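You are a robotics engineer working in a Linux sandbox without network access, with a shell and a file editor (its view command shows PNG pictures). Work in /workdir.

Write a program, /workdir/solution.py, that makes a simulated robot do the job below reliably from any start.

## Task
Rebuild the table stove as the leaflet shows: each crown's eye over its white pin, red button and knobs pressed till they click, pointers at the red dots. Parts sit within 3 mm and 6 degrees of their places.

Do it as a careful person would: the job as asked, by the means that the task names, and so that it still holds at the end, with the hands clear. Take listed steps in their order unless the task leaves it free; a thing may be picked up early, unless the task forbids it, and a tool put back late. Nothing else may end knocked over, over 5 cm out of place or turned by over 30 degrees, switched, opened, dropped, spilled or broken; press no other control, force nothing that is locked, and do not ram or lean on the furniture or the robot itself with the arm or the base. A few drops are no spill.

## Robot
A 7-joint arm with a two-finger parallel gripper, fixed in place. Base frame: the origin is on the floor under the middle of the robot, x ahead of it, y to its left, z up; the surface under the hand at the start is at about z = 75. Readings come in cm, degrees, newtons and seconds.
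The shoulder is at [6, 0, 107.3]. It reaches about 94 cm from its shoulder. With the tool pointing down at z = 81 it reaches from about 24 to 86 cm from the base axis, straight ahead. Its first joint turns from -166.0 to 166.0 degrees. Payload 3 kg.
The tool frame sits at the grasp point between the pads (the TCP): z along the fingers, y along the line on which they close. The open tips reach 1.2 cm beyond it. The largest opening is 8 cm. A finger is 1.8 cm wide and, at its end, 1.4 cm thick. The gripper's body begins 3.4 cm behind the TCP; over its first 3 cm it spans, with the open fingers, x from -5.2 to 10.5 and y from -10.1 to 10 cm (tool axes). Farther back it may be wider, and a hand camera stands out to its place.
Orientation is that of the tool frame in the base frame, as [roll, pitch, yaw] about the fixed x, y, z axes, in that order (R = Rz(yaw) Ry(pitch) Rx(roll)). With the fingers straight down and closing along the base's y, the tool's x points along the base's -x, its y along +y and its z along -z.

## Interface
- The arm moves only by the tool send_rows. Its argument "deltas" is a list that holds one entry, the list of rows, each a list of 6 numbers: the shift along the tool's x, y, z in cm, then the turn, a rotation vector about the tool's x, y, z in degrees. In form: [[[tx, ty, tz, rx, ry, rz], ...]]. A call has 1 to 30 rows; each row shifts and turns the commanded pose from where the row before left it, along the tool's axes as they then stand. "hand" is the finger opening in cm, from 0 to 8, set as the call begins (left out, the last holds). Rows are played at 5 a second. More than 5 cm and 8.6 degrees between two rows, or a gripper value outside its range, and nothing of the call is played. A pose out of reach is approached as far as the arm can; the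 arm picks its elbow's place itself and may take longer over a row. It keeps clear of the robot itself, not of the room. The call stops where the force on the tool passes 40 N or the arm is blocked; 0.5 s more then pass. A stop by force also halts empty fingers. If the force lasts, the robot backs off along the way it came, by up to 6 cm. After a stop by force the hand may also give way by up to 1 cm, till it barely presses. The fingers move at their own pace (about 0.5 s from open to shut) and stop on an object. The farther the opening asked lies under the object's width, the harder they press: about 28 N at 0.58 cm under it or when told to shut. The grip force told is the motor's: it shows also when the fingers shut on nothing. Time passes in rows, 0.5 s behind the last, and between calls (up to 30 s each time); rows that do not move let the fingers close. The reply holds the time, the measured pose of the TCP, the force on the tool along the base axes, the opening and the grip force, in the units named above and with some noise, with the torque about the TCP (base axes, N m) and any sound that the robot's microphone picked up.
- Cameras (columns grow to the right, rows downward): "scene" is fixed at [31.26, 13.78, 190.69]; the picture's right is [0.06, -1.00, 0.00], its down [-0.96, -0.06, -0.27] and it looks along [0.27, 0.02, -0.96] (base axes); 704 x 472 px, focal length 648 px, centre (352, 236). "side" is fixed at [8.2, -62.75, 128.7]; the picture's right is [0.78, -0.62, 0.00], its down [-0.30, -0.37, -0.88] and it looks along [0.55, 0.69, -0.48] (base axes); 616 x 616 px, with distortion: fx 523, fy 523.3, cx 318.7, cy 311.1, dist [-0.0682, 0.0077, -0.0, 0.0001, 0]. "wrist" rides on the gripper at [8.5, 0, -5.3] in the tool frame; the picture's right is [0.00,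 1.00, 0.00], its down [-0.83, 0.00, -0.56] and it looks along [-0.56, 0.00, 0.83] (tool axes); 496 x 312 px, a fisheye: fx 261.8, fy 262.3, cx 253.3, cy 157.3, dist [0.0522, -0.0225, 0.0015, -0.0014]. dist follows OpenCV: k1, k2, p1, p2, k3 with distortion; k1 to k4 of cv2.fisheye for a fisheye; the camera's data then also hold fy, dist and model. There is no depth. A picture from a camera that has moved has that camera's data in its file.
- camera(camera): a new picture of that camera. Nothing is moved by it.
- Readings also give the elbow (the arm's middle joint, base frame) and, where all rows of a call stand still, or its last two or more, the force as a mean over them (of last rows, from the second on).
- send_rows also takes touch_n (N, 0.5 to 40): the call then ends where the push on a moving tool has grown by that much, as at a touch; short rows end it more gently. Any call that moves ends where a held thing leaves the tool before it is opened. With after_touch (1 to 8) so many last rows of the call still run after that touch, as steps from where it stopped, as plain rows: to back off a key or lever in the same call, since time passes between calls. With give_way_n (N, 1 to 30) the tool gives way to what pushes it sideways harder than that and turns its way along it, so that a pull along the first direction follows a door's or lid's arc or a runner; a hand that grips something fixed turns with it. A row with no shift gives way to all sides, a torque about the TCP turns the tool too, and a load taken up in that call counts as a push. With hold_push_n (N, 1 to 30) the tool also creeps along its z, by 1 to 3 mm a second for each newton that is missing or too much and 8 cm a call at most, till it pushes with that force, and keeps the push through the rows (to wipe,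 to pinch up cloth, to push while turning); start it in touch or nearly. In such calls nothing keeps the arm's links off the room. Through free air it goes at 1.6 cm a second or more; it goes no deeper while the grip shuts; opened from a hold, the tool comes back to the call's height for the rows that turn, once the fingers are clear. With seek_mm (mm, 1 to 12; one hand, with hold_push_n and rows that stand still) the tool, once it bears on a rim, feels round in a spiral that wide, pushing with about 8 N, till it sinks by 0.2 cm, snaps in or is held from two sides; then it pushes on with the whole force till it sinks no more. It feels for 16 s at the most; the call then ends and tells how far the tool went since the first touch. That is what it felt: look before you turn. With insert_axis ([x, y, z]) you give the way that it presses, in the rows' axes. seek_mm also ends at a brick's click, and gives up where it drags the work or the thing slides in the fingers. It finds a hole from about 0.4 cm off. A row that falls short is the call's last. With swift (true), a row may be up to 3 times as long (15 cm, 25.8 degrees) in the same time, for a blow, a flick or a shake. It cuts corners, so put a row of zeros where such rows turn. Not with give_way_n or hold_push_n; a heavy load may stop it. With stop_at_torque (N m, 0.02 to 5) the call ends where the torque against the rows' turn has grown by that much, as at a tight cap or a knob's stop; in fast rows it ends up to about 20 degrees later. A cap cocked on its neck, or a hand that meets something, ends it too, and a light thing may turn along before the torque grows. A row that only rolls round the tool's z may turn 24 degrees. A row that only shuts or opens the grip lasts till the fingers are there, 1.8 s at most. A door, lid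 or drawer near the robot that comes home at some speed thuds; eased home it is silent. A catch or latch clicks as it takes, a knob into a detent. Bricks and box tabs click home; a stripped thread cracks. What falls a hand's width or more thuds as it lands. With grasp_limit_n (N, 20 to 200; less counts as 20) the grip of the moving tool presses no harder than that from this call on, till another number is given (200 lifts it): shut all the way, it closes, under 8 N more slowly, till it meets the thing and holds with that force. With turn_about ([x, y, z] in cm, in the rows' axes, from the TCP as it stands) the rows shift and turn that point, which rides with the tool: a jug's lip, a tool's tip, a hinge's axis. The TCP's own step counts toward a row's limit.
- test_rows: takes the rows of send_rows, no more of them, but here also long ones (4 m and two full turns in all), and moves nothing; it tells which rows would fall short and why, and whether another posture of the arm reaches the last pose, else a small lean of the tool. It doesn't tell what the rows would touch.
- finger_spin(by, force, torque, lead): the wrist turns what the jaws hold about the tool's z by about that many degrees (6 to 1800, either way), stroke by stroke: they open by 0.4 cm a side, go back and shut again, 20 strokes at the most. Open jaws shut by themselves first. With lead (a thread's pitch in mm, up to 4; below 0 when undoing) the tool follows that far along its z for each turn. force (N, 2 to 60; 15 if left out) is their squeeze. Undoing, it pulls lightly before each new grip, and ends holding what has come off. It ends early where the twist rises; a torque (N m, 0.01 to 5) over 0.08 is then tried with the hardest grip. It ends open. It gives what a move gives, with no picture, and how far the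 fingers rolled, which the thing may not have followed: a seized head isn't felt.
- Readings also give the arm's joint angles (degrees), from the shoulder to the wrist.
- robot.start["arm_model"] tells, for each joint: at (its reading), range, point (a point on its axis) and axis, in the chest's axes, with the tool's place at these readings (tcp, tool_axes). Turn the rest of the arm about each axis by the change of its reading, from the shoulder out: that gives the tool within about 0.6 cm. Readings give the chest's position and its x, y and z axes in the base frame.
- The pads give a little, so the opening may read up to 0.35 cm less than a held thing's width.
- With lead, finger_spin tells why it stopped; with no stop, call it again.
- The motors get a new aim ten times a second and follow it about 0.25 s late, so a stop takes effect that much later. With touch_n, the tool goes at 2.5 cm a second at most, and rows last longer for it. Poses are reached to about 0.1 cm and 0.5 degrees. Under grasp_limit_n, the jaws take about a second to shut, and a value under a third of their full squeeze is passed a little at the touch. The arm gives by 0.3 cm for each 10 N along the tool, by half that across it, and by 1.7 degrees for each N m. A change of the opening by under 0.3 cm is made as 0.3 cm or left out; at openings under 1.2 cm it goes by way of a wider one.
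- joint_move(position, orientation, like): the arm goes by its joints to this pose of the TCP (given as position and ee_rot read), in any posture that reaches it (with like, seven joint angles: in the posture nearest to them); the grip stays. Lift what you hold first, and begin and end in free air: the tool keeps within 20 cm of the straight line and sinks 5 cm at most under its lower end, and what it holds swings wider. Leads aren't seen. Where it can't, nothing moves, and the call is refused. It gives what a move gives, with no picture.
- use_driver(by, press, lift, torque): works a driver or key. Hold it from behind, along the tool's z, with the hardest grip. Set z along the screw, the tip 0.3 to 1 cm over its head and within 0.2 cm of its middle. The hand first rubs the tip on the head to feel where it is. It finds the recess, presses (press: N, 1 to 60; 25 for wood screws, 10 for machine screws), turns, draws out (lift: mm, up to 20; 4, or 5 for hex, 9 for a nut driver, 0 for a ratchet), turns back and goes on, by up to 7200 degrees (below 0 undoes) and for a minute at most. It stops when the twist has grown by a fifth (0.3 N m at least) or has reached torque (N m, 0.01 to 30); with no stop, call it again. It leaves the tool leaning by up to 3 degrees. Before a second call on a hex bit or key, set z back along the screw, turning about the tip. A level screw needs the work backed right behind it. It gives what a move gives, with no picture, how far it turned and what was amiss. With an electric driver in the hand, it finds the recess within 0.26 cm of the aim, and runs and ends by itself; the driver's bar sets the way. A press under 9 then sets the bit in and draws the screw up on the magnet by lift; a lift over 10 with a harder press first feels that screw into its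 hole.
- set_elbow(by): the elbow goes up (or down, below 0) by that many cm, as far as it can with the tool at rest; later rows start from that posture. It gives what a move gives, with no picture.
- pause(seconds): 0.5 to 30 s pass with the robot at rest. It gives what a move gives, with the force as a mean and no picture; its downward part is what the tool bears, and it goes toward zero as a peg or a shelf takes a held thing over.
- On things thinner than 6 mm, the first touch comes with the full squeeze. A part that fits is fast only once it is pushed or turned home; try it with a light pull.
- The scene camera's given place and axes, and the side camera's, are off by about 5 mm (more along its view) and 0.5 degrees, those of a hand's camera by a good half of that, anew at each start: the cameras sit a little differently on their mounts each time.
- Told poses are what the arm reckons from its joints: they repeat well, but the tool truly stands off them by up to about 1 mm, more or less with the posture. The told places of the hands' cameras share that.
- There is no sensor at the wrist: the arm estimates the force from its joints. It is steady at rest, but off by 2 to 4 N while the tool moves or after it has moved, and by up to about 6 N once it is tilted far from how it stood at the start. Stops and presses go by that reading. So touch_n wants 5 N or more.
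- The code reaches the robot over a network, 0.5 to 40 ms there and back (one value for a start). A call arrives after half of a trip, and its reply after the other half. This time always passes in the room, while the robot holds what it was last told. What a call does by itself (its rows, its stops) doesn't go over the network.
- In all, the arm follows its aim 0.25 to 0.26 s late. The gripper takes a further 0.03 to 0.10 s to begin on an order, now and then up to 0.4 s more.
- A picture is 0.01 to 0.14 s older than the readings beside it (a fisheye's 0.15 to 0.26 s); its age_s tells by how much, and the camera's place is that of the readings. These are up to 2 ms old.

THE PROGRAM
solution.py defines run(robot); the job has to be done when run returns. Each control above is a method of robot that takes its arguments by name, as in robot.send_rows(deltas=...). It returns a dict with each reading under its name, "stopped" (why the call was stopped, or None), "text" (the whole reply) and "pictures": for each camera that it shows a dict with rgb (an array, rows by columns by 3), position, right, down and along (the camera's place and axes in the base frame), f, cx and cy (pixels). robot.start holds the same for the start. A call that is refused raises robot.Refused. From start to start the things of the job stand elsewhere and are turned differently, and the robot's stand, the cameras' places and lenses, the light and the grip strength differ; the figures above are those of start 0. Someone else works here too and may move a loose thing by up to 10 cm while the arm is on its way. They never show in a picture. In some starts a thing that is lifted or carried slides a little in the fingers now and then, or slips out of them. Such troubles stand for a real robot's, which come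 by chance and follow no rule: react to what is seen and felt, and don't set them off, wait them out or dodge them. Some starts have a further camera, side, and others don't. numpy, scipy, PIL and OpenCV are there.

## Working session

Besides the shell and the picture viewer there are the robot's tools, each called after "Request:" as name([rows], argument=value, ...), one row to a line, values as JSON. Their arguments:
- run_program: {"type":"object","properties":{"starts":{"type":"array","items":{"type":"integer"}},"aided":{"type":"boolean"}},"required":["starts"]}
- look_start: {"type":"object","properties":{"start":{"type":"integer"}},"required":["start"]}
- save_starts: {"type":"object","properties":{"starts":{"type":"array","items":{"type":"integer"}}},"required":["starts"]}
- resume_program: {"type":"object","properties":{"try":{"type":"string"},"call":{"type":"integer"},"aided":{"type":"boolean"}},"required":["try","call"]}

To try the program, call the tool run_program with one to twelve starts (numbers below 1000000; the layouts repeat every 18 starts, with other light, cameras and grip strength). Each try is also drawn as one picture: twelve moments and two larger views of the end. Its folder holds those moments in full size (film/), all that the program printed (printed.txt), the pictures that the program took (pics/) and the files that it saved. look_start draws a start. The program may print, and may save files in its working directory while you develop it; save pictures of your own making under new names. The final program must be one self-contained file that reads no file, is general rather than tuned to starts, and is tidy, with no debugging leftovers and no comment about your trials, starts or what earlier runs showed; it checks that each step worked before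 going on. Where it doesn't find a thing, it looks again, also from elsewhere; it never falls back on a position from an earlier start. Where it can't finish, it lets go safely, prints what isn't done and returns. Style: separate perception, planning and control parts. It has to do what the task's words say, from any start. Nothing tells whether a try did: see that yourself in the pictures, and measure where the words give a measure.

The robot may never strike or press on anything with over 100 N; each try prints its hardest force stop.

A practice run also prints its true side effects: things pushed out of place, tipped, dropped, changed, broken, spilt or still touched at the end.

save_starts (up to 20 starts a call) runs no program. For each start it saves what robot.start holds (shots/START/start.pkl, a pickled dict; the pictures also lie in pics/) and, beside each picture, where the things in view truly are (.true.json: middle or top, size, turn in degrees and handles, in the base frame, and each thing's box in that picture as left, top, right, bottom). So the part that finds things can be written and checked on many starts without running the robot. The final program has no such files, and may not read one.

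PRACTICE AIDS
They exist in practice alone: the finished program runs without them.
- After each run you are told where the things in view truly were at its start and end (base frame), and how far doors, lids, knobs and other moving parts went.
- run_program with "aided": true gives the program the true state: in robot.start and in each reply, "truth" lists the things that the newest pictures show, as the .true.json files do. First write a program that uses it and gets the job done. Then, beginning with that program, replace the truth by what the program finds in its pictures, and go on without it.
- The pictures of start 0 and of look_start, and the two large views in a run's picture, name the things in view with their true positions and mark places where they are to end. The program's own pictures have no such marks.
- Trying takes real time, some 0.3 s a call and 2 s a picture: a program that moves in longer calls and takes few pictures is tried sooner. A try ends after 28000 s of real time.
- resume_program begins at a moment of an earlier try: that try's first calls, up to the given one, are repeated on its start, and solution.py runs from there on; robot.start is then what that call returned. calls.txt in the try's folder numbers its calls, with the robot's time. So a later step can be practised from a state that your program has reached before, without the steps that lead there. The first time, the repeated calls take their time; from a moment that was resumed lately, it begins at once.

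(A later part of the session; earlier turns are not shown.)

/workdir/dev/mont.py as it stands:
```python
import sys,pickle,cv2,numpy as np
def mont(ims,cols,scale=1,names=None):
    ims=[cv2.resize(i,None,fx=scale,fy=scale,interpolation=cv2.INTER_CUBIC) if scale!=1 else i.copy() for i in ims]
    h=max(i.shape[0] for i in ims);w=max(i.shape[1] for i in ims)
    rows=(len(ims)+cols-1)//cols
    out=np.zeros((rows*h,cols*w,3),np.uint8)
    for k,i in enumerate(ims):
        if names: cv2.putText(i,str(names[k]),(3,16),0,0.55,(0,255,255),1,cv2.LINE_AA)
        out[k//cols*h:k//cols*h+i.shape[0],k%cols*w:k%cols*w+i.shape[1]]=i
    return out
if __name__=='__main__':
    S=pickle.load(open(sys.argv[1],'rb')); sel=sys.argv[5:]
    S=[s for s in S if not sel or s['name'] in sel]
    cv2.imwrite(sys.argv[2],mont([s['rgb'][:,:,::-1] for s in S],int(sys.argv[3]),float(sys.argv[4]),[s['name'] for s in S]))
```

```bash
cd /workdir && cat src/d_perception.py
```

```text
# ============================================================================
# Perception: what is known of the workplace, and finding its things
# ============================================================================

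BOUNDS = np.array([(-58, -43), (58, 32)])  # the corners of the table's usable top, in the board's frame
FAINT, CREDIBLE, CONVINCING = 0.23, 0.42, 0.56
CLOTH_CELL = 0.5


class Part:
    """A part of the stove: its seat in the stove's frame and where it was last seen."""

    def __init__(self, name, kind, seat):
        self.name, self.kind, self.seat = name, kind, seat
        self.pose, self.seated, self.clicked, self.on_cloth = None, False, False, False

    @property
    def middle(self):
        return carry(self.pose, self.kind.middle)

    def overlaps(self, kind, point):
        """Whether this part is where the middle of a part of that kind is seen."""
        return (self.pose is not None and self.kind.wide == kind.wide and (self.kind is kind or not self.seated)
                and np.linalg.norm((self.middle - point)[:2]) < min(kind.radius, 4) + 0.5)


class Workplace:
    def __init__(self):
        self.stove = self.board = self.leaflet = None
        self.parts = [Part(*step) for step in LEAFLET_STEPS]
        self.reserved = np.empty((0, 3))  # points on which nothing is to be set down

    def move_stove(self, T):
        for part in self.parts:
            if part.seated:
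                part.pose = T @ inverse(self.stove) @ part.pose
        self.stove = T

    def note(self, part, T):
        """Put a part down as seen at T, where no other loose part can be."""
        for other in self.parts:
            if not other.seated and other.overlaps(part.kind, carry(T, part.kind.middle)):
                other.pose = None
        part.pose = T

    def ground(self, points):
        """Height of the surface under each point: the table, the board or the stove's top."""
        on_board, on_stove = (carry(inverse(T), points) for T in (self.board, self.stove))
        level = TABLE_LEVEL + BOARD_HEIGHT * (np.abs(on_board[..., :2]) < BOARD_HALF).all(-1)
        top = points[..., 2] - on_stove[..., 2] / self.stove[2, 2]
        return np.where((np.abs(on_stove[..., :2]) < STOVE_HALF).all(-1), top, level)

    def on_stove(self, point):
        return self.ground(point) > TABLE_LEVEL + 2 * BOARD_HEIGHT

    def pile_height(self, point, radius):
        """How high the fittings and the seated parts stand over the ground around a point."""
        points = np.vstack([carry(T, cloud_of(model, 0.35)) for model, T in self.fixed_bodies()[1:]])
        near = np.linalg.norm(points[:, :2] - point[:2], axis=1) < radius
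        return (points[near, 2] - self.ground(point)).max(initial=0.0)

    def admits(self, kind, T):
        """From 0 to 1: whether a part can be at this pose without sticking in something."""
        points = carry(T, kind.cloud[::3])
        depth = -min(model.distance(carry(inverse(B), points), 0.1).min()
                     for model, B in [(TABLE, np.eye(4)), (BOARD, self.board), *self.fixed_bodies()])
        return np.interp(depth, (0.35, 1.2), (1.0, 0.3))

    def flat_on_ground(self, T):
        """The pose nearest to T that stands flat on the surface under it."""
        slope = self.stove if self.on_stove(T[:3, 3]) else np.eye(4)
        return pose((*T[:2, 3], self.ground(T[:3, 3])), slope[:3, :3]) @ turn("z", yaw_of(inverse(slope) @ T))

    def onto_ground(self, view, pixel, height):
        """Where the line of sight through a pixel first comes to `height` over the ground."""
        levels = np.arange(TABLE_LEVEL + 9, TABLE_LEVEL - 0.2, -0.1) + height
        ray = view.at_level(pixel, levels[:, None])
        return ray[np.argmax(levels <= self.ground(ray) + height)]

    def part_bodies(self, *without):
        """The (model, pose) of each part whose place is known."""
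        return [(p.kind.model, p.pose) for p in self.parts if p not in without and p.pose is not None]

    def seated_bodies(self, without=None):
        return [(p.kind.model, p.pose) for p in self.parts if p is not without and p.seated]

    def seated_solids(self):
        """The solids of the seated parts, in the stove's frame."""
        return [solid.moved(p.seat) for p in self.parts if p.seated for solid in p.kind.model.solids]

    def fixed_bodies(self, without=None):
        return [(STOVE_BODY, self.stove), (FITTINGS, self.stove), *self.seated_bodies(without)]

    def bodies(self, *without):
        return [(STOVE_BODY, self.stove), (FITTINGS, self.stove), *self.part_bodies(*without)]

    def neighbours(self, part):
        """The loose parts close to a part, the nearest first."""
        apart = {p: gap(p.pose, part.pose)[0] - p.kind.radius - part.kind.radius
                 for p in self.parts if p is not part and p.pose is not None and not p.seated}
        return sorted((p for p in apart if apart[p] < 9), key=apart.get)

    def in_the_way(self, part):
        """The parts that have to come off the stove before this one goes on, the topmost first."""
        later = self.parts[self.parts.index(part) + 1:]
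        return [p for p in later[::-1] if (np.allclose(p.seat[:2, 3], part.seat[:2, 3]) if p.seated else
                                           p.pose is not None and self.on_stove(p.middle))]

    def spots(self, spacing):
        """A grid of points over the table."""
        xs, ys = (low + (high - low) * spread(high - low, spacing) for low, high in BOUNDS.T)
        return carry(self.board, [(x, y, 0) for x in xs for y in ys])

    def on_table(self, point, margin=0.0):
        place = carry(inverse(self.board), point)[:2]
        return bool((place > BOUNDS[0] - margin).all() and (place < BOUNDS[1] + margin).all())

    def take_stock(self, view):
        """Find the loose parts in a picture of the whole table; the clearest sighting of a thing names it."""
        loose = [p for p in self.parts if not p.seated]
        kinds = list(dict.fromkeys(p.kind for p in loose))
        for part in loose:
            part.pose = None
        seen = [(found, kind) for kind in kinds for found in sightings(kind, view, self)]
        for found, kind in sorted(seen, key=lambda entry: -entry[0].score):
            free = [p for p in loose if p.kind is kind and p.pose is None]
            point = carry(found.pose, kind.middle)
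            if free and found.score > FAINT and not any(p.overlaps(kind, point) for p in self.parts):
                free[0].pose = found.pose
        for a, b in itertools.combinations(loose, 2):
            if a.kind is b.kind and a.pose is not None and b.pose is not None:
                if (a.middle - b.middle) @ (self.stove @ (a.seat - b.seat))[:3, 3] < 0:
                    a.pose, b.pose = b.pose, a.pose

    def candidates(self, part, view):
        """Points in a picture that are worth a close look when a part is missing, the best first."""
        kind, others = part.kind, [p for p in self.parts if p.seated or p.kind is not part.kind]
        rated = [(f.score, carry(f.pose, kind.middle)) for f in sightings(kind, view, self, 8) if f.score > FAINT]
        known = [(FITTINGS, self.stove), *((p.kind.model, p.pose) for p in others if p.pose is not None)]
        rated += [(CONVINCING, point) for point in patches(kind, view, self, known)]
        points = [point for _, point in sorted(rated, key=lambda entry: -entry[0])
                  if not any(p.overlaps(kind, point) and p.kind is kind for p in others)]
        return distinct(points, 2.0)


def distinct(points, apart):
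    kept = []
    for point in points:
        if all(np.linalg.norm(point - other) > apart for other in kept):
            kept.append(point)
    return kept


# ---- the stove, the board and the leaflet ---------------------------------------

def find_stove(view, seated=()):
    """Search a whole picture for the stove with the solids of its seated parts."""
    middle = view.at_level(view.centre, TABLE_LEVEL + BOARD_HEIGHT + STOVE_HEIGHT)
    guesses = [pose(middle) @ turn("z", yaw) for yaw in range(0, 360, 6)]
    span = 0.4 * np.linalg.norm(middle - view.eye)
    sketch, fittings = (Model([*model.solids, *seated]) for model in (STOVE_SKETCH, FITTINGS))
    rough = best_fits(sketch, guesses, [view], span, leeway(3, 3, 2, 2, 2, 10), 4, reaches=COARSE)[0]
    return fit(fittings, rough.pose, [view], leeway(1, 1, 1, 2, 2, 3))


def find_board(view, stove):
    """The board near the stove; its y axis points away from the robot."""
    view = view.behind([(STOVE_BODY, stove)])
    guesses = [shift(*stove[:2, 3], TABLE_LEVEL + BOARD_HEIGHT) @ turn("z", yaw) for yaw in range(0, 180, 3)]
    found = best_fits(BOARD, guesses, [view], 28, leeway(3, 3, 0.01, 0.002, 0.002, 10), 4, reaches=COARSE)[0]
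    facing_away = found.pose[:2, 1] @ found.pose[:2, 3] > 0
    return found if facing_away else found._replace(pose=found.pose @ turn("z", 180))


def leaflet_stand(board):
    """The place right behind the board."""
    return board @ shift(0, BOARD_HALF[1] + 1.5, -BOARD_HEIGHT)


def find_leaflet(view, board):
    guesses = [leaflet_stand(board) @ turn("z", yaw) for yaw in range(-30, 31, 5)]
    return best_fits(LEAFLET, guesses, [view], 12, leeway(3, 3, 0.01, 0.2, 0.002, 10), 3, reaches=COARSE)[0]


def calibrate(views, stove):
    """Fit the stove and the wrist camera's true place on its mount to views from all round."""
    correction = np.eye(4)
    slack = np.r_[leeway(2, 2, 2, 3, 3, 3), leeway(0.2, 0.2, 0.2, 0.3, 0.3, 0.3)]
    for reach in (7, 6, 5, 4, 3, 2.5, 2, 2, 1.5):
        normal, pull = np.diag(slack ** -2.0), np.r_[np.zeros(6), -untwist(correction) / slack[6:] ** 2]
        for view in views:
            view.place(view.told @ correction)
            outline = Outline(FITTINGS, stove, view).search(stove, reach)
            misses = outline.misses(stove)
            slopes = np.c_[outline.slopes(stove, np.eye(4)), -outline.slopes(stove, inverse(stove) @ view.frame)]
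            weighted = slopes.T * outline.weights(misses, reach)
            normal, pull = normal + weighted @ slopes, pull + weighted @ misses
        step = np.linalg.solve(normal, pull)
        stove, correction = stove @ twist(step[:6]), correction @ twist(step[6:])
    for view in views:
        view.place(view.told @ correction)
    return stove, correction


# ---- colour -----------------------------------------------------------------------

def hue_share(hue, points, views):
    hits = [hit for view in views for hit in hue(*view.pick(view.rgb, points[view.sees(points)]).T)]
    return np.mean(hits) if hits else 0.0


def colouring(kind, T, views):
    """From 0 to 1: how well a part at this pose shows its colour."""
    return min(1.0, 2 * hue_share(kind.hue, carry(T, kind.cloud[::1 + len(kind.cloud) // 250]), views))


def isolation(kind, T, view):
    """From 0 to 1: a bright part stands out from its surroundings, unlike a patch of cloth."""
    if kind.hue is is_neutral:
        return 1.0
    halo = carry(T, kind.middle) + tube(kind.radius + 1.2, kind.radius + 2.5, 0, 0.1).skin(1.2)
    return (1 - hue_share(kind.hue, halo, [view])) ** 3


def silhouette(bodies, view):
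    """The pixels that the bodies cover."""
    mask = np.zeros(view.rgb.shape[:2], np.uint8)
    for model, T in bodies:
        pixels = view.project(carry(T, cloud_of(model, 0.35)))
        columns, rows = np.round(pixels[view.contains(pixels, 0)]).astype(int).T
        mask[rows, columns] = 1
    return cv2.dilate(mask, view.brush(0.8)) > 0


def in_the_open(point, view, workplace):
    return workplace.on_table(point) and view.behind([(LEAFLET, workplace.leaflet)]).sees(point[None])[0]


def patches(kind, view, workplace, known):
    """Points where a picture shows a patch of a small part's colour and size that no known body explains."""
    if kind.wide:
        return []
    mask = kind.hue(*view.rgb.transpose(2, 0, 1)) & ~silhouette(known, view)
    if kind.hue is is_neutral:
        grey = view.rgb.mean(2).astype(np.uint8)
        mask &= grey < 0.72 * cv2.medianBlur(grey, min(len(view.brush(12)), 255))
    mask = cv2.morphologyEx(mask.astype(np.uint8), cv2.MORPH_OPEN, view.brush(0.9))
    _, _, stats, centres = cv2.connectedComponentsWithStats(mask)
    points = []
    for area, centre in zip(stats[1:, cv2.CC_STAT_AREA], centres[1:]):
        point = workplace.onto_ground(view, centre, kind.middle[2])
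        if (0.25 < area * view.pixel_size(point) ** 2 / (np.pi * kind.radius ** 2) < 2.5
                and in_the_open(point, view, workplace) and isolation(kind, pose(point), view) > 0.4):
            points.append(point)
    return points


def find_cloth(view, workplace, point, within):
    """The points covered by the cloth nearest to a point: a large patch, vivid but not of the wood's hue."""
    xs, ys = (np.arange(low, high + 4 * (k == 1), CLOTH_CELL) for k, (low, high) in enumerate(BOUNDS.T))
    grid = carry(workplace.board, np.stack(np.broadcast_arrays(xs, ys[:, None], 0.5), axis=-1))
    view = view.behind([(LEAFLET, workplace.leaflet), *workplace.bodies()])
    colours = sample(cv2.GaussianBlur(view.rgb / 255, (0, 0), 1.2), view.project(grid))
    hue, saturation, value = cv2.split(cv2.cvtColor(colours, cv2.COLOR_RGB2HSV))
    vivid = (saturation > 0.25) & (value > 0.15) & view.sees(grid.reshape(-1, 3)).reshape(hue.shape)
    if not vivid.any():
        return None
    off_wood = np.abs(wrap(hue - np.median(hue[vivid])))
    share = cv2.GaussianBlur(np.float32(vivid & (off_wood > 7) & (off_wood < 70)), (0, 0), 1 / CLOTH_CELL)
    count, labels = cv2.connectedComponents(np.uint8(share > 0.35))
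    found = [grid[labels == k] for k in range(1, count) if (labels == k).sum() * CLOTH_CELL ** 2 > 35]
    nearest = min(found, key=lambda cloth: distance_to(cloth, point), default=None)
    return nearest if found and distance_to(nearest, point) < within else None


def distance_to(points, point):
    """The level distance from a point to the nearest of some others."""
    return np.linalg.norm((points - point)[:, :2], axis=1).min()


# ---- the parts ----------------------------------------------------------------------

def leaned(degrees, count):
    """Rotations that lean a thing by the given angle in `count` directions."""
    return [turn("z", a) @ turn("x", degrees) @ turn("z", -a) for a in np.arange(count) * 360 / count]


def levelled(T):
    """A round part's pose, turned about its own axis so that its y axis is level."""
    return T @ turn("z", math.degrees(math.atan2(T[2, 1], T[2, 0])))


def standing_guesses(kind, point, ground):
    """Upright poses at a point; wide parts may hang over an edge."""
    around = point + kind.radius * 0.8 * np.array([T[:3, 0] for T in QUARTERS])
    level = np.median(np.r_[ground(around), ground(point)])
    leans = [np.eye(4), *leaned(6, 6), *leaned(12, 8)] if kind.wide else [np.eye(4)]
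    return [shift(*point[:2], level + kind.middle[2]) @ lean @ pose(-kind.middle) for lean in leans]


def tumbled_guesses(kind, point, ground):
    """Poses at a point that lean, lie or stand on their head; wide parts only lean."""
    guesses = []
    for degrees in range(0, 41, 8) if kind.wide else range(0, 181, 18):
        for lean in leaned(degrees, max(1, round(kind.radius ** 0.5 * 15 * math.sin(math.radians(degrees))))):
            T = lean @ pose(-kind.middle)
            guesses.append(shift(*point[:2], ground(point) - carry(T, kind.cloud)[:, 2].min()) @ T)
    return guesses


def marks_seen(kind, T, views):
    """From 0 to 1: how surely the marks that show a part's turn are where T puts them."""
    return rate(kind.marks, T, [view.behind([(kind.core, T)]) for view in views], 0.5) if kind.marks else 1.0


def fit_turn(kind, T, views, slack, about, least=0.35):
    """Fit a part near T, trying every turn about its own axis; `about` stays where it is in space."""
    fits = [fit(kind.model, T, views, slack, about, least=least)]
    if not kind.marks:
        return fits[0]
    base, masked = fits[0].pose, [view.behind([(kind.core, fits[0].pose)]) for view in views]
    turns = [turn("z", yaw) for yaw in np.arange(0, kind.period, math.degrees(0.3 / kind.radius))]
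    turns.sort(key=lambda R: -sum(match(kind.marks, base @ R, view, 0.25)[0].score for view in masked))
    fits += [fit(kind.model, base @ R, views, slack, inverse(R) @ about, least=least) for R in turns[:3]]
    return max(fits, key=lambda f: f.score + marks_seen(kind, f.pose, views) + 0.12 * (f is fits[0]))


def refit(kind, T, views, slack, about):
    """Fit a known part again; its turn is only doubted where its marks should show and don't."""
    found = fit(kind.model, T, views, slack, about, least=0.2)
    if (marks_seen(kind, found.pose, views) < FAINT
            and share_in_sight(kind.marks, found.pose, [view.behind([(kind.core, found.pose)]) for view in views]) > 0.6):
        turned = fit_turn(kind, T, views, slack, about, 0.2)
        if marks_seen(kind, turned.pose, views) > CREDIBLE:
            return turned
    return found


def identify(kind, guesses, views, credit, span, slack, keep=3, stride=1):
    """Fit a part near the guesses: first its round core, then its turn; `credit` weighs each pose."""
    if kind is KNOB:
        guesses = [T @ turn("z", yaw) for T in guesses for yaw in range(0, 180, 15 if len(guesses) < 9 else 30)]
    about = pose(kind.middle)
    fits = best_fits(kind.model if kind is KNOB else kind.core, guesses, views, span, slack, stride, keep, about=about)
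    if kind.marks:
        fits.sort(key=lambda f: -f.score * credit(f.pose))
        fits = [fit_turn(kind, f.pose, views, slack, about) for f in fits[:1 + keep // 4]]
    return by_score(f._replace(score=f.score * credit(f.pose)) for f in fits)[0]


def likely_points(kind, view, workplace, count):
    """Where a picture is most like a kind of part, by its outline and its colour."""
    tile, peaks = 0.2 * view.focal[0], []
    for centre in itertools.product(*(size * spread(size, 0.9 * tile) for size in view.rgb.shape[1::-1])):
        spot = workplace.onto_ground(view, centre, 0.0)
        span = 0.55 * tile * view.pixel_size(spot)
        if workplace.on_table(spot, span):
            peaks += match(kind.core, pose(spot), view, span, peaks=8)
    rated = []
    for T, score in by_score(peaks):
        point = workplace.onto_ground(view, view.project(carry(T, kind.middle)), kind.middle[2])
        if len(rated) < 40 and in_the_open(point, view, workplace):
            rated.append((score * (0.1 + colouring(kind, T, [view])) * isolation(kind, T, view), point))
    rated += [(0.6, point) for point in patches(kind, view, workplace, [(FITTINGS, workplace.stove)])]
    return distinct([point for _, point in sorted(rated, key=lambda entry: -entry[0])], 1 + kind.radius / 2)[:count]


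def sightings(kind, view, workplace, count=7):
    """Fits of a kind of part at its likeliest places in one picture, the best first."""
    slack = leeway(1, 1, 0.2, 3, 3, 8) if kind.wide else leeway(1, 1, 0.02, 0.5, 0.5, 8)
    masked = [view.behind(workplace.fixed_bodies())]

    def credit(T):
        return colouring(kind, T, masked) * isolation(kind, T, view) * (0.7 if workplace.on_stove(T[:3, 3]) else 1)

    return by_score(identify(kind, standing_guesses(kind, point, workplace.ground), masked, credit, 0.8, slack)
                    for point in likely_points(kind, view, workplace, count))


def find_near(part, point, views, workplace):
    """Fit a loose part to close views of a point: flat on the ground if they allow it, else as it lies."""
    kind, slack = part.kind, leeway(1, 1, 0.5, 4, 4, 8)
    seat, pile = workplace.stove @ part.seat, workplace.pile_height(point, kind.radius)

    def credit(T):
        return colouring(kind, T, views) * workplace.admits(kind, T)

    def also_on_top(guesses):
        return guesses + [shift(z=pile) @ T for T in guesses if pile > 0.5]

    guesses = also_on_top(standing_guesses(kind, point, workplace.ground))
    fits = [identify(kind, guesses + ([] if part.pose is None else [part.pose]), views, credit, 2.0, slack)]
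    if np.linalg.norm((seat[:3, 3] - point)[:2]) < 5:
        on_seat = fit_turn(kind, seat, views, leeway(0.3, 0.3, 0.15, 2, 2, 4), pose(kind.middle))
        fits.append(on_seat._replace(score=on_seat.score * credit(on_seat.pose)))
    found = by_score(fits)[0]
    flat = fit(kind.model, workplace.flat_on_ground(found.pose), views, leeway(0.5, 0.5, 0.05, 0.2, 0.2, 4))
    lies_flat = flat.score * credit(flat.pose) > 0.92 * found.score
    if lies_flat:
        found = found._replace(pose=flat.pose)
    if found.score < CONVINCING or kind is BUTTON or not (lies_flat or kind.wide):
        guesses = also_on_top(tumbled_guesses(kind, point, workplace.ground))
        tumbled = identify(kind, guesses, views, credit, 3.5, slack, 8, 2)
        if tumbled.score > max(found.score + 0.05, CREDIBLE):
            found = tumbled
    return found if kind.marks else found._replace(pose=levelled(found.pose))


def find_in_hand(kind, tool, hold, view):
    """Fit a held part; `hold` is the tool's expected pose in the part's frame."""
    slack = leeway(0.4, 0.1, 0.3, 4, 7, 4) if kind.wide else leeway(0.2, 0.03, 0.12, 0.7, 4, 1.5)

    def slid(slides, reaches):
        return [fit(kind.model, tool @ slide @ inverse(hold), [view], slack, hold, reaches, 0.2) for slide in slides]

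    slides = [np.eye(4), shift(z=0.4), shift(0.4), shift(-0.4), turn("y", 10), turn("y", -10)]
    fits = slid(slides, FINE) + slid(slides, SWEEPING)
    if kind.wide:
        fits += slid((turn(axis, angle) for axis in "xz" for angle in (-10, -5, 5, 10)), SWEEPING)
    if by_score(fits)[0].score < CONVINCING:
        fits += slid((shift(x, 0, z) @ turn("y", angle) for x in (-0.6, 0, 0.6) for z in (0, 0.6)
                      for angle in (-24, -12, 0, 12, 24)), SWEEPING if kind.wide else FINE)
    best = max(fits, key=lambda f: f.score + 0.04 * (f is fits[0]))
    return best if kind.wide else refit(kind, best.pose, [view], slack, inverse(best.pose) @ tool)
```

```bash
cd /workdir && cat src/b_models.py; cat dev/mk.py dev/x3.py dev/ed.py dev/tail.py; ls runs | tail -20
```

```text
# ============================================================================
# Models: the stove, its parts, the things around it and the hand
# ============================================================================
# The stove's frame lies in the middle of its top, y towards the burners.  A
# part's frame lies in the middle of its foot, y towards its eye or pointer.

TABLE_LEVEL = 75.0
STOVE_HALF, STOVE_HEIGHT = np.array([18.0, 12.0]), 5.55
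BOARD_HALF, BOARD_HEIGHT = np.array([43.0, 16.5]), 1.2
LARGE_BURNER, SMALL_BURNER = shift(-8.8, 3.3), shift(8.8, 3.3)
KNOB_SPINDLES, BUTTON_SPINDLE = (shift(-8.8, -8.4), shift(8.8, -8.4)), shift(0, -8.4)
QUARTERS = [turn("z", angle) for angle in (45, 135, 225, 315)]


def burner(frame, cup, bore, pin):
    cup_profile = [(bore, 0.4), (cup, 0.4), (cup, 1.4), (bore, 1.4)]
    return [disc(3.9, 0, 0.4, frame=frame, tone=-1),
            Lathe(cup_profile, frame, trust=0.6, creases=(2, 3)),
            disc(0.22, 0.4, 2.0, frame=frame @ shift(y=pin), trust=0.6),
            *(tube(0.475, 0.8, 0, 0.7, frame=frame @ q @ shift(7), tone=-1) for q in QUARTERS)]


def spindle(frame, height):
    return Lathe([(0, 0), (0.3, 0), (0.3, height - 0.1), (0.2, height), (0, height)], frame, tone=-1)


def dial(frame):
    dots = ((90, 2.75, 0.46), (150, 2.55, 0.27), (185, 2.55, 0.2), (220, 2.55, 0.155))
    return [spindle(frame, 1.4),
            *(disc(r, 0, 0.02, frame=frame @ turn("z", a) @ shift(d), tone=-1) for a, d, r in dots)]


def slab(half, low, high, **look):
    return Box((*-half, low), (*half, high), **look)


FITTINGS = Model([*burner(LARGE_BURNER, 2.2, 1.6, 3.3), *burner(SMALL_BURNER, 1.8, 1.21, 2.6),
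                  *dial(KNOB_SPINDLES[0]), *dial(KNOB_SPINDLES[1]), spindle(BUTTON_SPINDLE, 1.0)])
STOVE_BODY = Model([slab(STOVE_HALF, -STOVE_HEIGHT, 0), Box((10.3, 12, -4), (11.7, 13.8, -1.6), trust=0)])
STOVE_SKETCH = Model([*FITTINGS.solids, slab(STOVE_HALF, -0.4, -0.1)])
BOARD = Model([slab(BOARD_HALF, -BOARD_HEIGHT, 0)])
TABLE = Model([Box((-200, -200, 0), (200, 200, TABLE_LEVEL))])
LEAFLET = Model([Box((-21, 0, -0.2), (21, 31, 0), turn("x", 62))])


def ring_solids():
    profile = [(4.07, 0), (5.15, 0), (5.965, 1.55), (5.71, 1.55), (4.93, 0.25), (4.07, 0.25)]
    return [Lathe(profile, creases=(2, 3, 4, 5))]


def crown_solids(radius, spigot, hole, eye):
    profile = [(0, 0), (spigot, 0), (spigot, 0.9), (radius, 0.9), (radius, 1.3), (radius - 0.025, 2.1),
               (hole, 2.1), (hole, 1.3), (0, 1.3)]
    return [Lathe(profile, creases=(6,)), tube(0.34, 0.66, 0.88, 1.3, frame=shift(y=eye), trust=2.0)]


def lid_solids(radius, spigot):
    profile = [(0, 0), (spigot, 0), (spigot, 0.7), (radius, 0.7), (radius, 1.39), (radius - 0.5, 1.48), (0, 1.5)]
    return [Lathe(profile)]


def support_solids():
    posts = [disc(0.345, 0, 4.62, frame=q @ shift(7.02), tone=-1) for q in QUARTERS]
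    arms = [Box((3.65, -0.23, 3.95), (7, 0.23, 4.56), q, tone=-1) for q in QUARTERS]
    return [tube(6.75, 7.25, 1.7, 2.34, tone=-1), *posts, *arms]


def knob_solids():
    return [disc(1.8, 0, 0.8, tone=-1),
            Box((-0.6, -1.7, 0.8), (0.6, 1.7, 1.5), tone=-1, trust=0.3),
            Box((-0.55, -1.68, 1.5), (0.55, 1.68, 2.5), tone=-1),
            Box((-0.18, 0.3, 2.53), (0.18, 1.55, 2.55), tone=1, trust=3.0)]


def button_solids():
    profile = [(0.38, 0), (0.895, 0), (0.895, 1.62), (0.7, 1.8), (0, 1.8), (0, 1.0), (0.3, 1.0), (0.3, 0.1)]
    return [Lathe(profile, creases=(0,))]


def is_neutral(r, g, b):
    return np.abs(r - b) < 0.2 * (r + b) + 6


def is_brass(r, g, b):
    return (g - b > 0.36 * (g + b)) & (r - g < 0.27 * (r + g)) & (r > g)


def is_red(r, g, b):
    return r - g > 0.29 * (r + g)


class Kind:
    """A kind of part: a round core, marks that show its turn, and after how many degrees these repeat."""

    def __init__(self, name, solids, hue, period=0):
        self.name, self.hue, self.period = name, hue, period
        self.model, self.core = Model(solids), Model(solids[:1])
        self.marks = Model(solids[1:]) if period else None
        self.cloud = self.model.skin(0.35)
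        self.middle = self.core.centres[0]
        self.radius = np.hypot(*self.core.skin(1).T[:2]).max()
        self.wide = self.radius > 5


RING = Kind("drip ring", ring_solids(), is_neutral)
LARGE_CROWN = Kind("large crown", crown_solids(2.8, 1.47, 1.25, 3.3), is_brass, 360)
SMALL_CROWN = Kind("small crown", crown_solids(2.1, 1.07, 0.86, 2.6), is_brass, 360)
LARGE_LID = Kind("large lid", lid_solids(2.79, 1.15), is_neutral)
SMALL_LID = Kind("small lid", lid_solids(2.09, 0.77), is_neutral)
SUPPORT = Kind("pan support", support_solids(), is_neutral, 90)
KNOB = Kind("knob", knob_solids(), is_neutral, 360)
BUTTON = Kind("red button", button_solids(), is_red)

LEAFLET_STEPS = [
    ("left drip ring", RING, LARGE_BURNER), ("right drip ring", RING, SMALL_BURNER),
    ("large crown", LARGE_CROWN, LARGE_BURNER @ shift(z=0.45)),
    ("small crown", SMALL_CROWN, SMALL_BURNER @ shift(z=0.45)),
    ("large lid", LARGE_LID, LARGE_BURNER @ shift(z=1.78)),
    ("small lid", SMALL_LID, SMALL_BURNER @ shift(z=1.78)),
    ("left pan support", SUPPORT, LARGE_BURNER), ("right pan support", SUPPORT, SMALL_BURNER),
    ("left knob", KNOB, KNOB_SPINDLES[0]), ("right knob", KNOB, KNOB_SPINDLES[1]),
    ("red button", BUTTON, BUTTON_SPINDLE)]


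@functools.cache
def fingers(opening):
    sides = [(s * opening / 2, s) for s in (-1, 1)]
    return Model([*(Box((-0.9, y, -0.6), (0.9, y + 1.4 * s, 1.2)) for y, s in sides),
                  *(Box((-1.05, y + 0.8 * s, -3.4), (1.05, y + 2.65 * s, -0.6)) for y, s in sides)])


def finger_shadow(opening):
    """The fingers with a margin, for masking them out of pictures."""
    sides = [(s * opening / 2, s) for s in (-1, 1)]
    return Model([*(Box((-1.0, y - 0.1 * s, -1.2), (1.0, y + 1.55 * s, 1.3)) for y, s in sides),
                  *(Box((-1.2, y + 0.3 * s, -4.0), (1.2, y + 2.9 * s, -0.8)) for y, s in sides)])


PALM = Model([Box((-2.05, -10.2, -6.5), (2.05, 10.2, -3.4)),
              Box((-2.5, -10.3, -13.5), (2.5, 10.3, -6.5)),
              Box((-5.2, -1.5, -8.3), (-2.5, 1.5, -4.6)),
              Box((-1.4, -1.4, -2.7), (1.4, 1.4, 0.2), shift(8.6, 0, -5.45) @ turn("y", -34.3)),
              Box((2.5, -0.6, -9.8), (9, 0.6, -6.5)),
              Box((-3.7, -9.5, -14.5), (3.7, 0, -10.3)),
              disc(4.7, -30, -10.3)])
# usage: mk.py exp.py run@call [run@call ...] ; builds a dev solution.py which resumes with injected state
import sys,pickle,base64,glob,os,subprocess,numpy as np
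os.chdir('/workdir'); snaps=[]
for a in sys.argv[2:]:
    run,call=a.split('@'); f=f'dev/snap/{run}.pkl'
    if not os.path.exists(f): f=f'runs/{run}/snap.pkl'
    S=pickle.load(open(f,'rb')); k=max(c for c in S if c<=int(call)); s=dict(S[k])
    log=pickle.load(open(f'runs/{run}/rec.pkl','rb')); i=int(call)
    while 'position' not in log[i][2]: i-=1
    s['at']=log[i][2]['position']; s['name']=a
    if os.path.exists(f'dev/snap/{run}.extra.pkl'): s.update(pickle.load(open(f'dev/snap/{run}.extra.pkl','rb')))
    snaps.append(s)
subprocess.run(['./build.sh','dev'],stdout=subprocess.DEVNULL)
open('solution.py','a').write(f'''
import base64
_STATES=pickle.loads(base64.b64decode({base64.b64encode(pickle.dumps(snaps))!r}))
def _job(robot):
    s=min(_STATES,key=lambda s:np.linalg.norm(np.array(s['at'])-robot.start['position'])); _print('state',s['name'])
    a=Arm.__new__(Arm); a.robot=robot; a.state=robot.start; a.shoulder=s['shoulder']; a.opening=robot.start['grip_width']; a.clicks=0
    c=Cameras.__new__(Cameras); c.robot=robot; c.arm=a; c.mount=s['mount']; c.corrections=s['corr']
    A0,C0,V0=Arm,Cameras,View; g=globals(); g['Arm']=lambda r:a; g['Cameras']=lambda r,x:c; g['View']=lambda p:None
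    class R: start={{'pictures':{{'scene':None}}}}
    j=Job(R); g['Arm'],g['Cameras'],g['View']=A0,C0,V0
    w=j.place; w.stove,w.board,w.leaflet=s['stove'],s['board'],s['leaflet']; j.side=s['side']; j.s=s
    for p,(T,seated) in zip(w.parts,s['parts']): p.pose,p.seated=T,seated
    return j
def _tr(robot,tag,cam='scene'):
    r=robot.camera(camera=cam)
    _print(f"#{{len(_R[0].log)-1}}",tag,[(t['name'][:6],t['centre'],t.get('yaw'),t.get('tilt')) for t in r.get('truth',[]) if any(x in t['name'] for x in ('napkin','towel','support','board')) and t['centre'][2]<83.9 and not (t['name'][0]=='r' and abs(t['centre'][1]+28.6)<1)])
'''+open(sys.argv[1]).read())
_play0=Arm.play
def _play(a,poses,**o):
    if o.get('swift'): _tr(a.robot,f'before tug {_desc(a.pose)} -> {_desc(poses[-1])}')
    r=_play0(a,poses,**o)
    if o.get('swift'): _tr(a.robot,f'after tug {r} {a.width} {a.state["force"]}'); _tr(a.robot,'','wrist')
    return r
Arm.play=_play
def _run(robot):
    j=_job(robot); part=j.next_part(); _tr(robot,'start')
    for n in range(8):
        if not part.on_cloth and j.cloth_home is None and n: break
        try: j.advance(part)
        except Setback as e: print(e); j.let_go()
        _tr(robot,f'step {n}')
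    j.park(); _tr(robot,'end')
def sub(f,a,b,n=1):
    s=open(f).read(); assert s.count(a)>=1,(f,a); open(f,'w').write(s.replace(a,b) if n==0 else s.replace(a,b,n))
def between(f,a,b,new):
    s=open(f).read(); i=s.index(a); j=s.index(b,i) if b else len(s); open(f,'w').write(s[:i]+new+s[j:])
A,B,C,D,E,F,G=[f'/workdir/src/{x}.py' for x in ('a_geometry','b_models','c_camera','d_perception','e_planning','f_control','g_task')]
TAIL='/workdir/dev/tail.py'
# ---- development only ----
import pickle, time, sys, traceback
def _P(T): return None if T is None else f"({T[0,3]:.2f} {T[1,3]:.2f} {T[2,3]:.2f} yaw {yaw_of(T):.1f} lean {lean_of(T):.1f})"
def _U(T): u=untwist(T); return f"[{u[0]:.2f} {u[1]:.2f} {u[2]:.2f} | {np.degrees(u[3]):.1f} {np.degrees(u[4]):.1f} {np.degrees(u[5]):.1f}]"
class _Rec:
    def __init__(s,r): s.r=r; s.start=r.start; s.Refused=r.Refused; s.log=[('start',None,r.start)]; s.last=r.start
    def __getattr__(s,n):
        def call(**k):
            out=getattr(s.r,n)(**k); s.log.append((n,k,out))
            if n!='camera':
                s.last=out
                if out.get('stopped') or out.get('heard') or 'short' in out.get('text',''): _say('   !',str(out.get('stopped'))[:60],out.get('heard'),out['position'],out['force'],out['grip_width'], 'SHORT' if 'short' in out['text'] else '')
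            return out
        return call
_R=[None]; _LOG=[]
def _say(*a):
    line=f"#{len(_R[0].log)-1} t{_R[0].last['clock']:.0f} "+' '.join(map(str,a)); _LOG.append(line)
    if _VERBOSE: _print(line)
_VERBOSE=False; _print=print
def print(*a): _say('>>>',*a); _VERBOSE or _print(_LOG[-1])
def _wrap(owner,name,fmt):
    f=getattr(owner,name) if owner else globals()[name]
    def g(*a,**k):
        r=f(*a,**k)
        try: _say(name,fmt(r,*a))
        except Exception as e: _say(name,'fmt',repr(e))
        return r
    if owner: setattr(owner,name,g)
    else: globals()[name]=g
def _desc(T):
    p=Posture(np.array([6,0,107.3]),T); l,h=lean_and_heading(T); return f"head {h:.0f} lean {np.degrees(np.linalg.norm(l)):.0f} reach {p.reach:.1f} bend {p.bend:.0f} roll {p.roll:.0f}"
_wrap(None,'calibrate',lambda r,v,s:f"{len(v)} views stove {_P(r[0])} corr {_U(r[1])} rates {[round(float(rate(FITTINGS,r[0],[x])),2) for x in v]}")
_wrap(Workplace,'take_stock',lambda r,w,*a:'; '.join(f"{p.name} {_P(p.pose)}" for p in w.parts if not p.seated))
_wrap(Job,'examine',lambda r,j,p,pt:f"{p.name} at {np.round(pt,1)} -> {r} {_P(p.pose)}")
_wrap(None,'find_in_hand',lambda r,k,tool,hold,v:f"score {r.score:.2f} change {_U(inverse(hold)@inverse(r.pose)@tool)} width {_R[0].last['grip_width']}")
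_wrap(None,'plan_grasp',lambda r,room,p,*a:f"{p.name} "+(f"cost {r.grasp.cost:.1f} {_U(r.grasp.take@DOWN)} {_desc(r.source@r.grasp.take)}" if r else 'NONE'))
_wrap(None,'plan_set_down',lambda r,room,k,g,s:f"{_P(r)} {_desc(r@g.hold)}")
_wrap(Workplace,'candidates',lambda r,w,p,v:f"{p.name} {[np.round(x,1).tolist() for x in r]}")
_wrap(Job,'insert',lambda r,j,p:f"{p.name} {r} left {_U(inverse(j.over_seat(p,0))@j.arm.pose)} {_desc(j.arm.pose)} j7 {j.arm.roll}")
_wrap(Job,'sits_well',lambda r,j,p,v,l:f"{p.name} {r} {len(v)}v {_U(inverse(j.place.stove@p.seat)@p.pose)} sight {share_in_sight(p.kind.model,p.pose,[x.behind(j.place.bodies(p)) for x in v]):.2f}")
_wrap(Arm,'draw_in',lambda r,a,b:f"{b:.0f} {a.state['joint angles']}")
_wrap(Job,'advance',lambda r,j,p:f"==== {p.name} {p.seated}")
_wrap(Job,'inspect',lambda r,j:f"==== {[p.name for p in j.place.parts if not p.seated]}")
_wrap(None,'find_stove',lambda r,*a:f"{r.score:.2f} {_P(r.pose)}")
_fit0=fit; _id0=identify; _ft0=fit_turn
def fit(*a,**k):
    r=_fit0(*a,**k); c=sys._getframe(1).f_code.co_name
    if c in('find_near','track_stove','track_board','survey'): _say('  fit in',c,f"score {r.score:.2f} change {_U(inverse(a[1]@(a[4] if len(a)>4 else np.eye(4)))@r.pose@(a[4] if len(a)>4 else np.eye(4)))}")
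    return r
def fit_turn(*a,**k):
    r=_ft0(*a,**k); c=sys._getframe(1).f_code.co_name
    if c in('refit','sits_well') and a[0].marks: _say('  turn in',c,f"score {r.score:.2f} marks {marks_seen(a[0],r.pose,a[2]):.2f} change {_U(inverse(a[1])@r.pose)}")
    return r
_rf0=refit
def refit(*a,**k):
    r=_rf0(*a,**k)
    if sys._getframe(1).f_code.co_name=='approach': _say('  refit',f"score {r.score:.2f} marks {marks_seen(a[0],r.pose,a[2]):.2f} change {_U(inverse(a[1])@r.pose)}")
    return r
def identify(*a,**k):
    r=_id0(*a,**k)
    if sys._getframe(1).f_code.co_name=='find_near': _say('  identify',f"{len(a[2])} views score {r.score:.2f} marks {marks_seen(a[0],r.pose,a[2]):.2f} {_P(r.pose)}")
    return r
_SNAP={}
def _snap(j):
    w=j.place
    return dict(stove=w.stove,board=w.board,leaflet=w.leaflet,parts=[(p.pose,p.seated) for p in w.parts],corr=dict(j.cameras.corrections),mount=j.cameras.mount,shoulder=j.arm.shoulder,side=j.side,opening=j.arm.opening)
_adv0=Job.advance
def _adv(j,p):
    _SNAP[len(_R[0].log)-1]=_snap(j); return _adv0(j,p)
Job.advance=_adv
_wrap(Job,'is_home',lambda r,j,p:f"{p.name} {r}")
_wrap(Job,'look_at_cloth',lambda r,j,p:f"{np.round(r.mean(0),1)} area {len(r)/4:.0f} home {j.cloth_home if j.cloth_home is None else np.round(j.cloth_home,1)}")
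_wrap(None,'plan_pinch',lambda r,*a:f"{_P(r)} {_desc(r)}")
_wrap(None,'plan_cloth_release',lambda r,*a:f"{_P(r)} {_desc(r)}")
_wrap(None,'rake_stroke',lambda r,*a:f"{_P(r[0])} -> {_P(r[-1])}")
_run=run
def run(robot):
    _R[0]=_Rec(robot); t0=time.process_time()
    try: _run(_R[0])
    except Exception: _print(traceback.format_exc())
    finally:
        _say('cpu',round(time.process_time()-t0))
        open('log.txt','w').write('\n'.join(_LOG)+'\n')
        for n,k,o in _R[0].log:
            for p in o.get('pictures',{}).values(): p['rgb']=cv2.imencode('.png',np.asarray(p['rgb'],np.uint8))[1]
        pickle.dump(_R[0].log,open('rec.pkl','wb')); pickle.dump(_SNAP,open('snap.pkl','wb'))
028_start10
028_start12
028_start14
028_start16
028_start17
028_start6
029_start1
029_start15
029_start2
029_start7
030_start15
031_start15
032_start15
033_start15
034_start15
035_start15
036_start7
037_start7
038_start7
039_start7
```

```bash
cd /workdir && cat dev/x4.py; echo ------; cat dev/x5.py; echo -----; cat dev/lib.py dev/q2.py dev/q6.py; for r in 034_start15 035_start15; do echo == $r; cat runs/$r/printed.txt | cut -c1-260; done
```

```text
def _pull(self, anchor, cloth):
    robot=self.arm.robot
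    arm, (pinch, winding) = self.arm, plan_pinch(self.place.board, anchor, cloth)
    arm.grip(6.0)
    self.travel(shift(z=6) @ pinch)
    idle = arm.rest()
    arm.feel(-UP * 6.5, 0.3, TOUCH_FORCE + 1)
    arm.ease(-UP, idle)
    arm.grip(0.0); _tr(robot,f'shut {arm.width}','wrist')
    start = shift(z=0.4) @ arm.pose; idle=arm.rest()
    pull = [pose(anchor[:3, 1] * far) @ start @ turn("z", np.interp(far, (2, 8), (0, winding))) for far in np.arange(0, 19, 0.3)]
    for k in range(0,len(pull),5):
        arm.play(pull[k:k+5],touch_n=24); _tr(robot,f'{(k+4)*0.3:.1f} w{arm.width} {np.round(arm.state["force"]-idle,1)} {arm.state["stopped"]}','wrist' if k<20 else 'side' if 'side' in _cams else 'scene')
    raise KeyError
Job.pull_cloth_off=_pull
_cams=[]
def _run(robot):
    try: robot.camera(camera='side'); _cams.append('side')
    except Exception: pass
    j=_job(robot); part=j.next_part(); _tr(robot,'start')
    for n in range(8):
        if not part.on_cloth and j.cloth_home is None and n: break
        try: j.advance(part)
        except Setback as e: print(e); j.let_go()
        except KeyError: break
        _tr(robot,f'step {n}')
------
Workplace.admits=lambda *a:1.0
def anchorage(workplace, home):
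    side = np.sign(carry(inverse(workplace.board), home)[0])
    return workplace.board @ shift(side*34, -38.2, -1.2-0.92) @ turn("x", 10.7)
_N=[0]
def _pull(self, part, cloth):
    robot=self.arm.robot; arm=self.arm; B=self.place.board; away=B[:3,1]
    back=inverse(B); (x, y, _), centre = carry(back, cloth).T, carry(back, part.middle)
    beyond = min(centre[1] + SUPPORT.radius + 5, np.percentile(y, 75)); q=(88,15,88,50)[_N[0]%4]; _N[0]+=1
    pinch=B @ shift(np.percentile(x[np.abs(y - beyond) < 2],q), beyond, 0) @ turn("z", 90) @ DOWN; _print(_P(pinch),_desc(pinch))
    arm.grip(6.0)
    self.travel(shift(z=7) @ pinch)
    idle = arm.rest()
    arm.feel(-UP * 7.5, 0.3, TOUCH_FORCE + 1)
    arm.ease(-UP, idle)
    arm.grip(0.0); _tr(robot,f'shut {arm.width}','wrist')
    start = shift(z=0.4) @ arm.pose; idle=arm.rest(); far=0; ang=0; out=[]
    for k in range(70):
        f=(idle-arm.state['force'])@away; out.append(f'{far:.1f}:{f:.0f}')
        step=float(np.clip((30-f)/60,-0.2,0.5)); far+=step
        if ang<165: ang+=float(np.clip(30-f,0,16))
        wig=pose(B[:3,0]*(1.0*math.sin(k*1.3)*(ang>=165))+UP*(0.8*(ang>=165)*(1+math.sin(k*2.1))))
        goal=wig@pose(away*far)@start@turn('z',-ang)
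        if not arm.play(straight(arm.pose,goal,0.6)): out.append('STOP'); far-=0.4
        if arm.empty or far>16: break
    _print(' '.join(out)); _tr(robot,f'w{arm.width} ang {ang}','scene')
    arm.play(straight(arm.pose,pose(-away*0.8)@arm.pose)); arm.grip(4); arm.follow(straight(arm.pose,shift(z=8)@arm.pose,2))
Job.pull_cloth_off=_pull
def _run(robot):
    j=_job(robot); part=j.next_part(); _tr(robot,'start')
    for n in range(4):
        if not part.on_cloth and n: break
        try: j.advance(part)
        except Setback as e: print(e); j.let_go()
        except KeyError: break
        _tr(robot,f'step {n}')
    j.locate(part)
-----
import glob,pickle,sys,os,time
sys.path.insert(0,'/workdir/dev')
from mont import mont
for f in sorted(glob.glob('/workdir/src/*.py')): exec(compile(open(f).read(),f,'exec'))
def load(run): return {s['name']:s for s in pickle.load(open(glob.glob(f'/workdir/runs/{run}*/shots.pkl')[0],'rb'))}
def draw(view,items,centre=None,size=None,sc=3,gamma=0.65):
    im=(255*(view.rgb[:,:,::-1]/255.)**gamma).astype(np.uint8)
    o=np.zeros(2)
    if centre is not None:
        c=view.project(np.array(centre,float)); o=np.round(c-size/2)
        im=cv2.warpAffine(im,np.float32([[1,0,-o[0]],[0,1,-o[1]]]),(size,size))
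    im=cv2.resize(im,None,fx=sc,fy=sc,interpolation=cv2.INTER_CUBIC)
    for m,T in items:
        ol=Outline(m,T,view,3.0)
        if not len(ol.points): continue
        ol.search(T,2.0); ms=ol.misses(T)
        for p,me,d in zip(ol.pixels(T),ol.merit,ms):
            col=(0,255,0) if me>0.4 and abs(d)<0.7 else (0,0,255)
            q=((p-o+0.5)*sc-0.5)*8
            cv2.circle(im,(int(q[0]),int(q[1])),6,col,-1,cv2.LINE_AA,3)
    return im
def rect(view,T,half,res):
    hx,hy=(half,half) if np.isscalar(half) else half
    X,Y=np.meshgrid(np.arange(-hx,hx,res),np.arange(hy,-hy,-res))
    return np.clip(sample(view.rgb,view.project(carry(T,np.stack([X,Y,0*X],-1))))[:,:,::-1],0,255).astype(np.uint8)
import json
def st(i): return pickle.load(open(f'/workdir/shots/{i}/start.pkl','rb'))
def truth(i):
    d={}
    for f in glob.glob(f'/workdir/shots/{i}/pics/*.true.json'):
        for t in json.load(open(f))['things']: d[(t['name'],tuple(t['centre']))]=t
    return list(d.values())
def tool_of(p): return pose(p['tcp'],Rotation.from_euler('xyz',p['ee_rot'],degrees=True).as_matrix())
def P(T): return f"({T[0,3]:.2f} {T[1,3]:.2f} {T[2,3]:.2f} yaw {yaw_of(T):.1f} lean {lean_of(T):.1f})"
def U(T): u=untwist(T); return f"[{u[0]:.2f} {u[1]:.2f} {u[2]:.2f} | {np.degrees(u[3]):.1f} {np.degrees(u[4]):.1f} {np.degrees(u[5]):.1f}]"
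def place_of(i):
    d=pickle.load(open('/workdir/dev/places.pkl','rb'))[i]; w=Workplace(); w.stove,w.board,w.leaflet=d['stove'],d['board'],d['leaflet']
    for p,T in zip(w.parts,d['parts']): p.pose=T
    return w
def desc(sh,T):
    p=Posture(sh,T); l,h=lean_and_heading(T); return f"head {h:.0f} lean {np.degrees(np.linalg.norm(l)):.0f} reach {p.reach:.1f} bend {p.bend:.0f} swiv {p.swivel:.0f} roll {p.roll:.0f}"
import re
class Rec:
    def __init__(s,run):
        s.dir=glob.glob(f'/workdir/runs/{run}*')[0]; s.log=pickle.load(open(s.dir+'/rec.pkl','rb')); s.txt=open(s.dir+'/log.txt').read()
        m=re.findall(r'corr \[(.*?)\]',s.txt); u=np.array(m[-1].replace('|','').split(),float) if m else np.zeros(6); s.corr=twist(np.r_[u[:3],np.radians(u[3:])])
    def state(s,i):
        while 'position' not in s.log[i][2]: i-=1
        return s.log[i][2]
    def tool(s,i): r=s.state(i); return pose(r['position'],Rotation.from_euler('xyz',r['ee_rot'],degrees=True).as_matrix())
    def pics(s,a,b): return [i for i in range(a,min(b+1,len(s.log))) if s.log[i][0]=='camera']
    def view(s,i):
        (n,p),=s.log[i][2]['pictures'].items(); p=dict(p); p['rgb']=cv2.imdecode(p['rgb'],1)
        return View(p,s.corr).behind([(finger_shadow(s.state(i)['grip_width']),s.tool(i))]) if n=='wrist' else View(p)
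def grid(ims,n,path='/workdir/v/a.png'):
    ims=list(ims)
    while len(ims)%n: ims.append(0*ims[0])
    cv2.imwrite(path,np.vstack([np.hstack(ims[i:i+n]) for i in range(0,len(ims),n)]))
class Replay:
    class Refused(Exception): pass
    class End(Exception): pass
    def __init__(s,run,upto=10**9):
        s.rec=Rec(run); s.i=0; s.upto=upto; s.start=s._dec(s.rec.log[0][2])
    def _dec(s,o):
        o=dict(o)
        if 'pictures' in o: o['pictures']={n:{**p,'rgb':cv2.imdecode(p['rgb'],1)} for n,p in o['pictures'].items()}
        return o
    def __getattr__(s,n):
        def call(**k):
            s.i+=1
            if s.i>s.upto or s.rec.log[s.i][0]!=n: raise Replay.End(f'{s.i} {n}')
            return s._dec(s.rec.log[s.i][2])
        return call
exec(open('/workdir/dev/lib.py').read())
r=Rec(sys.argv[1]); ids=r.pics(int(sys.argv[2]),int(sys.argv[3])); print(ids)
ims=[]
for i in ids:
    v=r.view(i); im=(255*(v.rgb[:,:,::-1]/255.)**0.75).astype(np.uint8); im=cv2.resize(im,(744,468),interpolation=cv2.INTER_CUBIC); cv2.putText(im,str(i),(10,30),0,1,(0,255,0),2); ims.append(im)
grid(ims,2)
exec(open('/workdir/dev/lib.py').read())
r=Rec(sys.argv[1]); ids=[int(x) for x in sys.argv[2:]]; ims=[]
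for i in ids:
    v=r.view(i); im=(255*(v.rgb[:,:,::-1]/255.)**0.8).astype(np.uint8); im=cv2.resize(im,(560,352),interpolation=cv2.INTER_AREA); cv2.putText(im,str(i),(10,30),0,1,(0,255,0),2); ims.append(im)
grid(ims,3)
== 034_start15
state 029_start15@269
#1 start [('round ', [77.8, -22.6, 78.0], -68.0, 7), ('grey s', [65.7, 21.0, 75.6], -90.0, 0)]
#86 step 0 [('round ', [43.1, -13.2, 77.4], -90.0, 1), ('yellow', [56.9, -17.0, 77.0], None, None)]
#116 step 1 [('round ', [60.0, -19.3, 78.0], -44.0, 7), ('yellow', [85.3, -20.3, 76.4], None, None)]
#293 step 2 [('round ', [46.5, -24.3, 77.4], -116.0, 0), ('yellow', [85.4, -20.3, 76.3], None, None)]
#296 end [('round ', [46.5, -24.3, 77.4], -116.0, 0)]
== 035_start15
state 029_start15@269
#2 start [('round ', [77.8, -22.6, 78.0], -68.0, 7), ('grey s', [65.7, 21.0, 75.6], -90.0, 0)]
#90 step 0 [('round ', [43.1, -13.1, 77.4], -91.0, 1), ('yellow', [57.2, -17.0, 77.0], None, None)]
#114 shut 0.21 [('round ', [43.1, -13.1, 77.4], -91.0, 1), ('yellow', [57.4, -16.7, 76.8], None, None), ('grey s', [65.7, 21.0, 75.6], -90.0, 0)]
#117 1.2 w0.21 [-1.4 -0.7 -1.3] None [('round ', [43.1, -13.1, 77.4], -91.0, 1), ('yellow', [57.7, -16.7, 76.8], None, None), ('grey s', [65.7, 21.0, 75.6], -90.0, 0)]
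#119 2.7 w0.21 [-5.2  2.7  0.7] None [('round ', [43.7, -13.5, 77.5], -92.0, 2), ('yellow', [58.2, -16.9, 76.8], None, None), ('grey s', [65.7, 21.0, 75.6], -90.0, 0)]
#121 4.2 w0.21 [-0.3 -1.1  1.6] None [('round ', [46.8, -16.2, 78.0], -61.0, 8), ('yellow', [60.2, -16.7, 76.9], None, None), ('grey s', [65.7, 21.0, 75.6], -90.0, 0)]
#123 5.7 w0.21 [-2.7 -1.6  1.6] None [('round ', [49.0, -18.3, 78.0], -42.0, 6), ('yellow', [61.6, -16.8, 77.1], None, None), ('grey s', [65.7, 21.0, 75.6], -90.0, 0)]
#125 7.2 w0.21 [-0.  -2.6 -0.2] None [('round ', [53.8, -19.3, 78.0], -39.0, 7), ('yellow', [64.9, -17.3, 77.3], None, None), ('grey s', [65.7, 21.0, 75.6], -90.0, 0)]
#127 8.7 w0.21 [-0.8 -0.8  0. ] None [('round ', [54.6, -19.0, 78.0], -40.0, 7), ('yellow', [66.1, -17.7, 77.3], None, None), ('grey s', [65.7, 21.0, 75.6], -90.0, 0)]
#129 10.2 w0.21 [-2.3  1.1  1.3] None [('round ', [55.6, -18.8, 78.0], -42.0, 7), ('yellow', [67.4, -17.8, 77.3], None, None), ('grey s', [65.7, 21.0, 75.6], -90.0, 0)]
#131 11.7 w0.23 [-5.6 -1.2  1. ] None [('round ', [55.6, -19.1, 78.0], -46.0, 7), ('yellow', [68.5, -17.9, 77.2], None, None), ('grey s', [65.7, 21.0, 75.6], -90.0, 0)]
#133 13.2 w0.21 [-2.5 -1.6 -1.3] None [('round ', [55.6, -18.6, 78.0], -41.0, 7), ('yellow', [70.2, -17.7, 77.1], None, None), ('grey s', [65.7, 21.0, 75.6], -90.0, 0)]
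#135 14.7 w0.21 [-2.7 -0.8 -0.4] None [('round ', [55.6, -18.6, 78.0], -41.0, 7), ('yellow', [71.2, -17.6, 77.1], None, None), ('grey s', [65.7, 21.0, 75.6], -90.0, 0)]
#137 16.2 w0.21 [-13.5  -1.9   2.8] None [('round ', [55.7, -18.6, 78.0], -41.0, 7), ('yellow', [72.0, -17.8, 77.1], None, None), ('grey s', [65.8, 21.0, 75.6], -90.0, 0)]
#139 17.7 w0.21 [-1.4 -1.6  0.9] None [('round ', [55.7, -18.7, 78.0], -43.0, 7), ('yellow', [74.4, -17.6, 77.0], None, None), ('grey s', [65.8, 21.0, 75.6], -90.0, 0)]
#141 19.2 w0.21 [-0.7 -0.3 -0.7] None [('round ', [55.7, -18.7, 78.0], -43.0, 7), ('yellow', [75.0, -17.7, 77.0], None, None), ('grey s', [65.8, 21.0, 75.6], -90.0, 0)]
```

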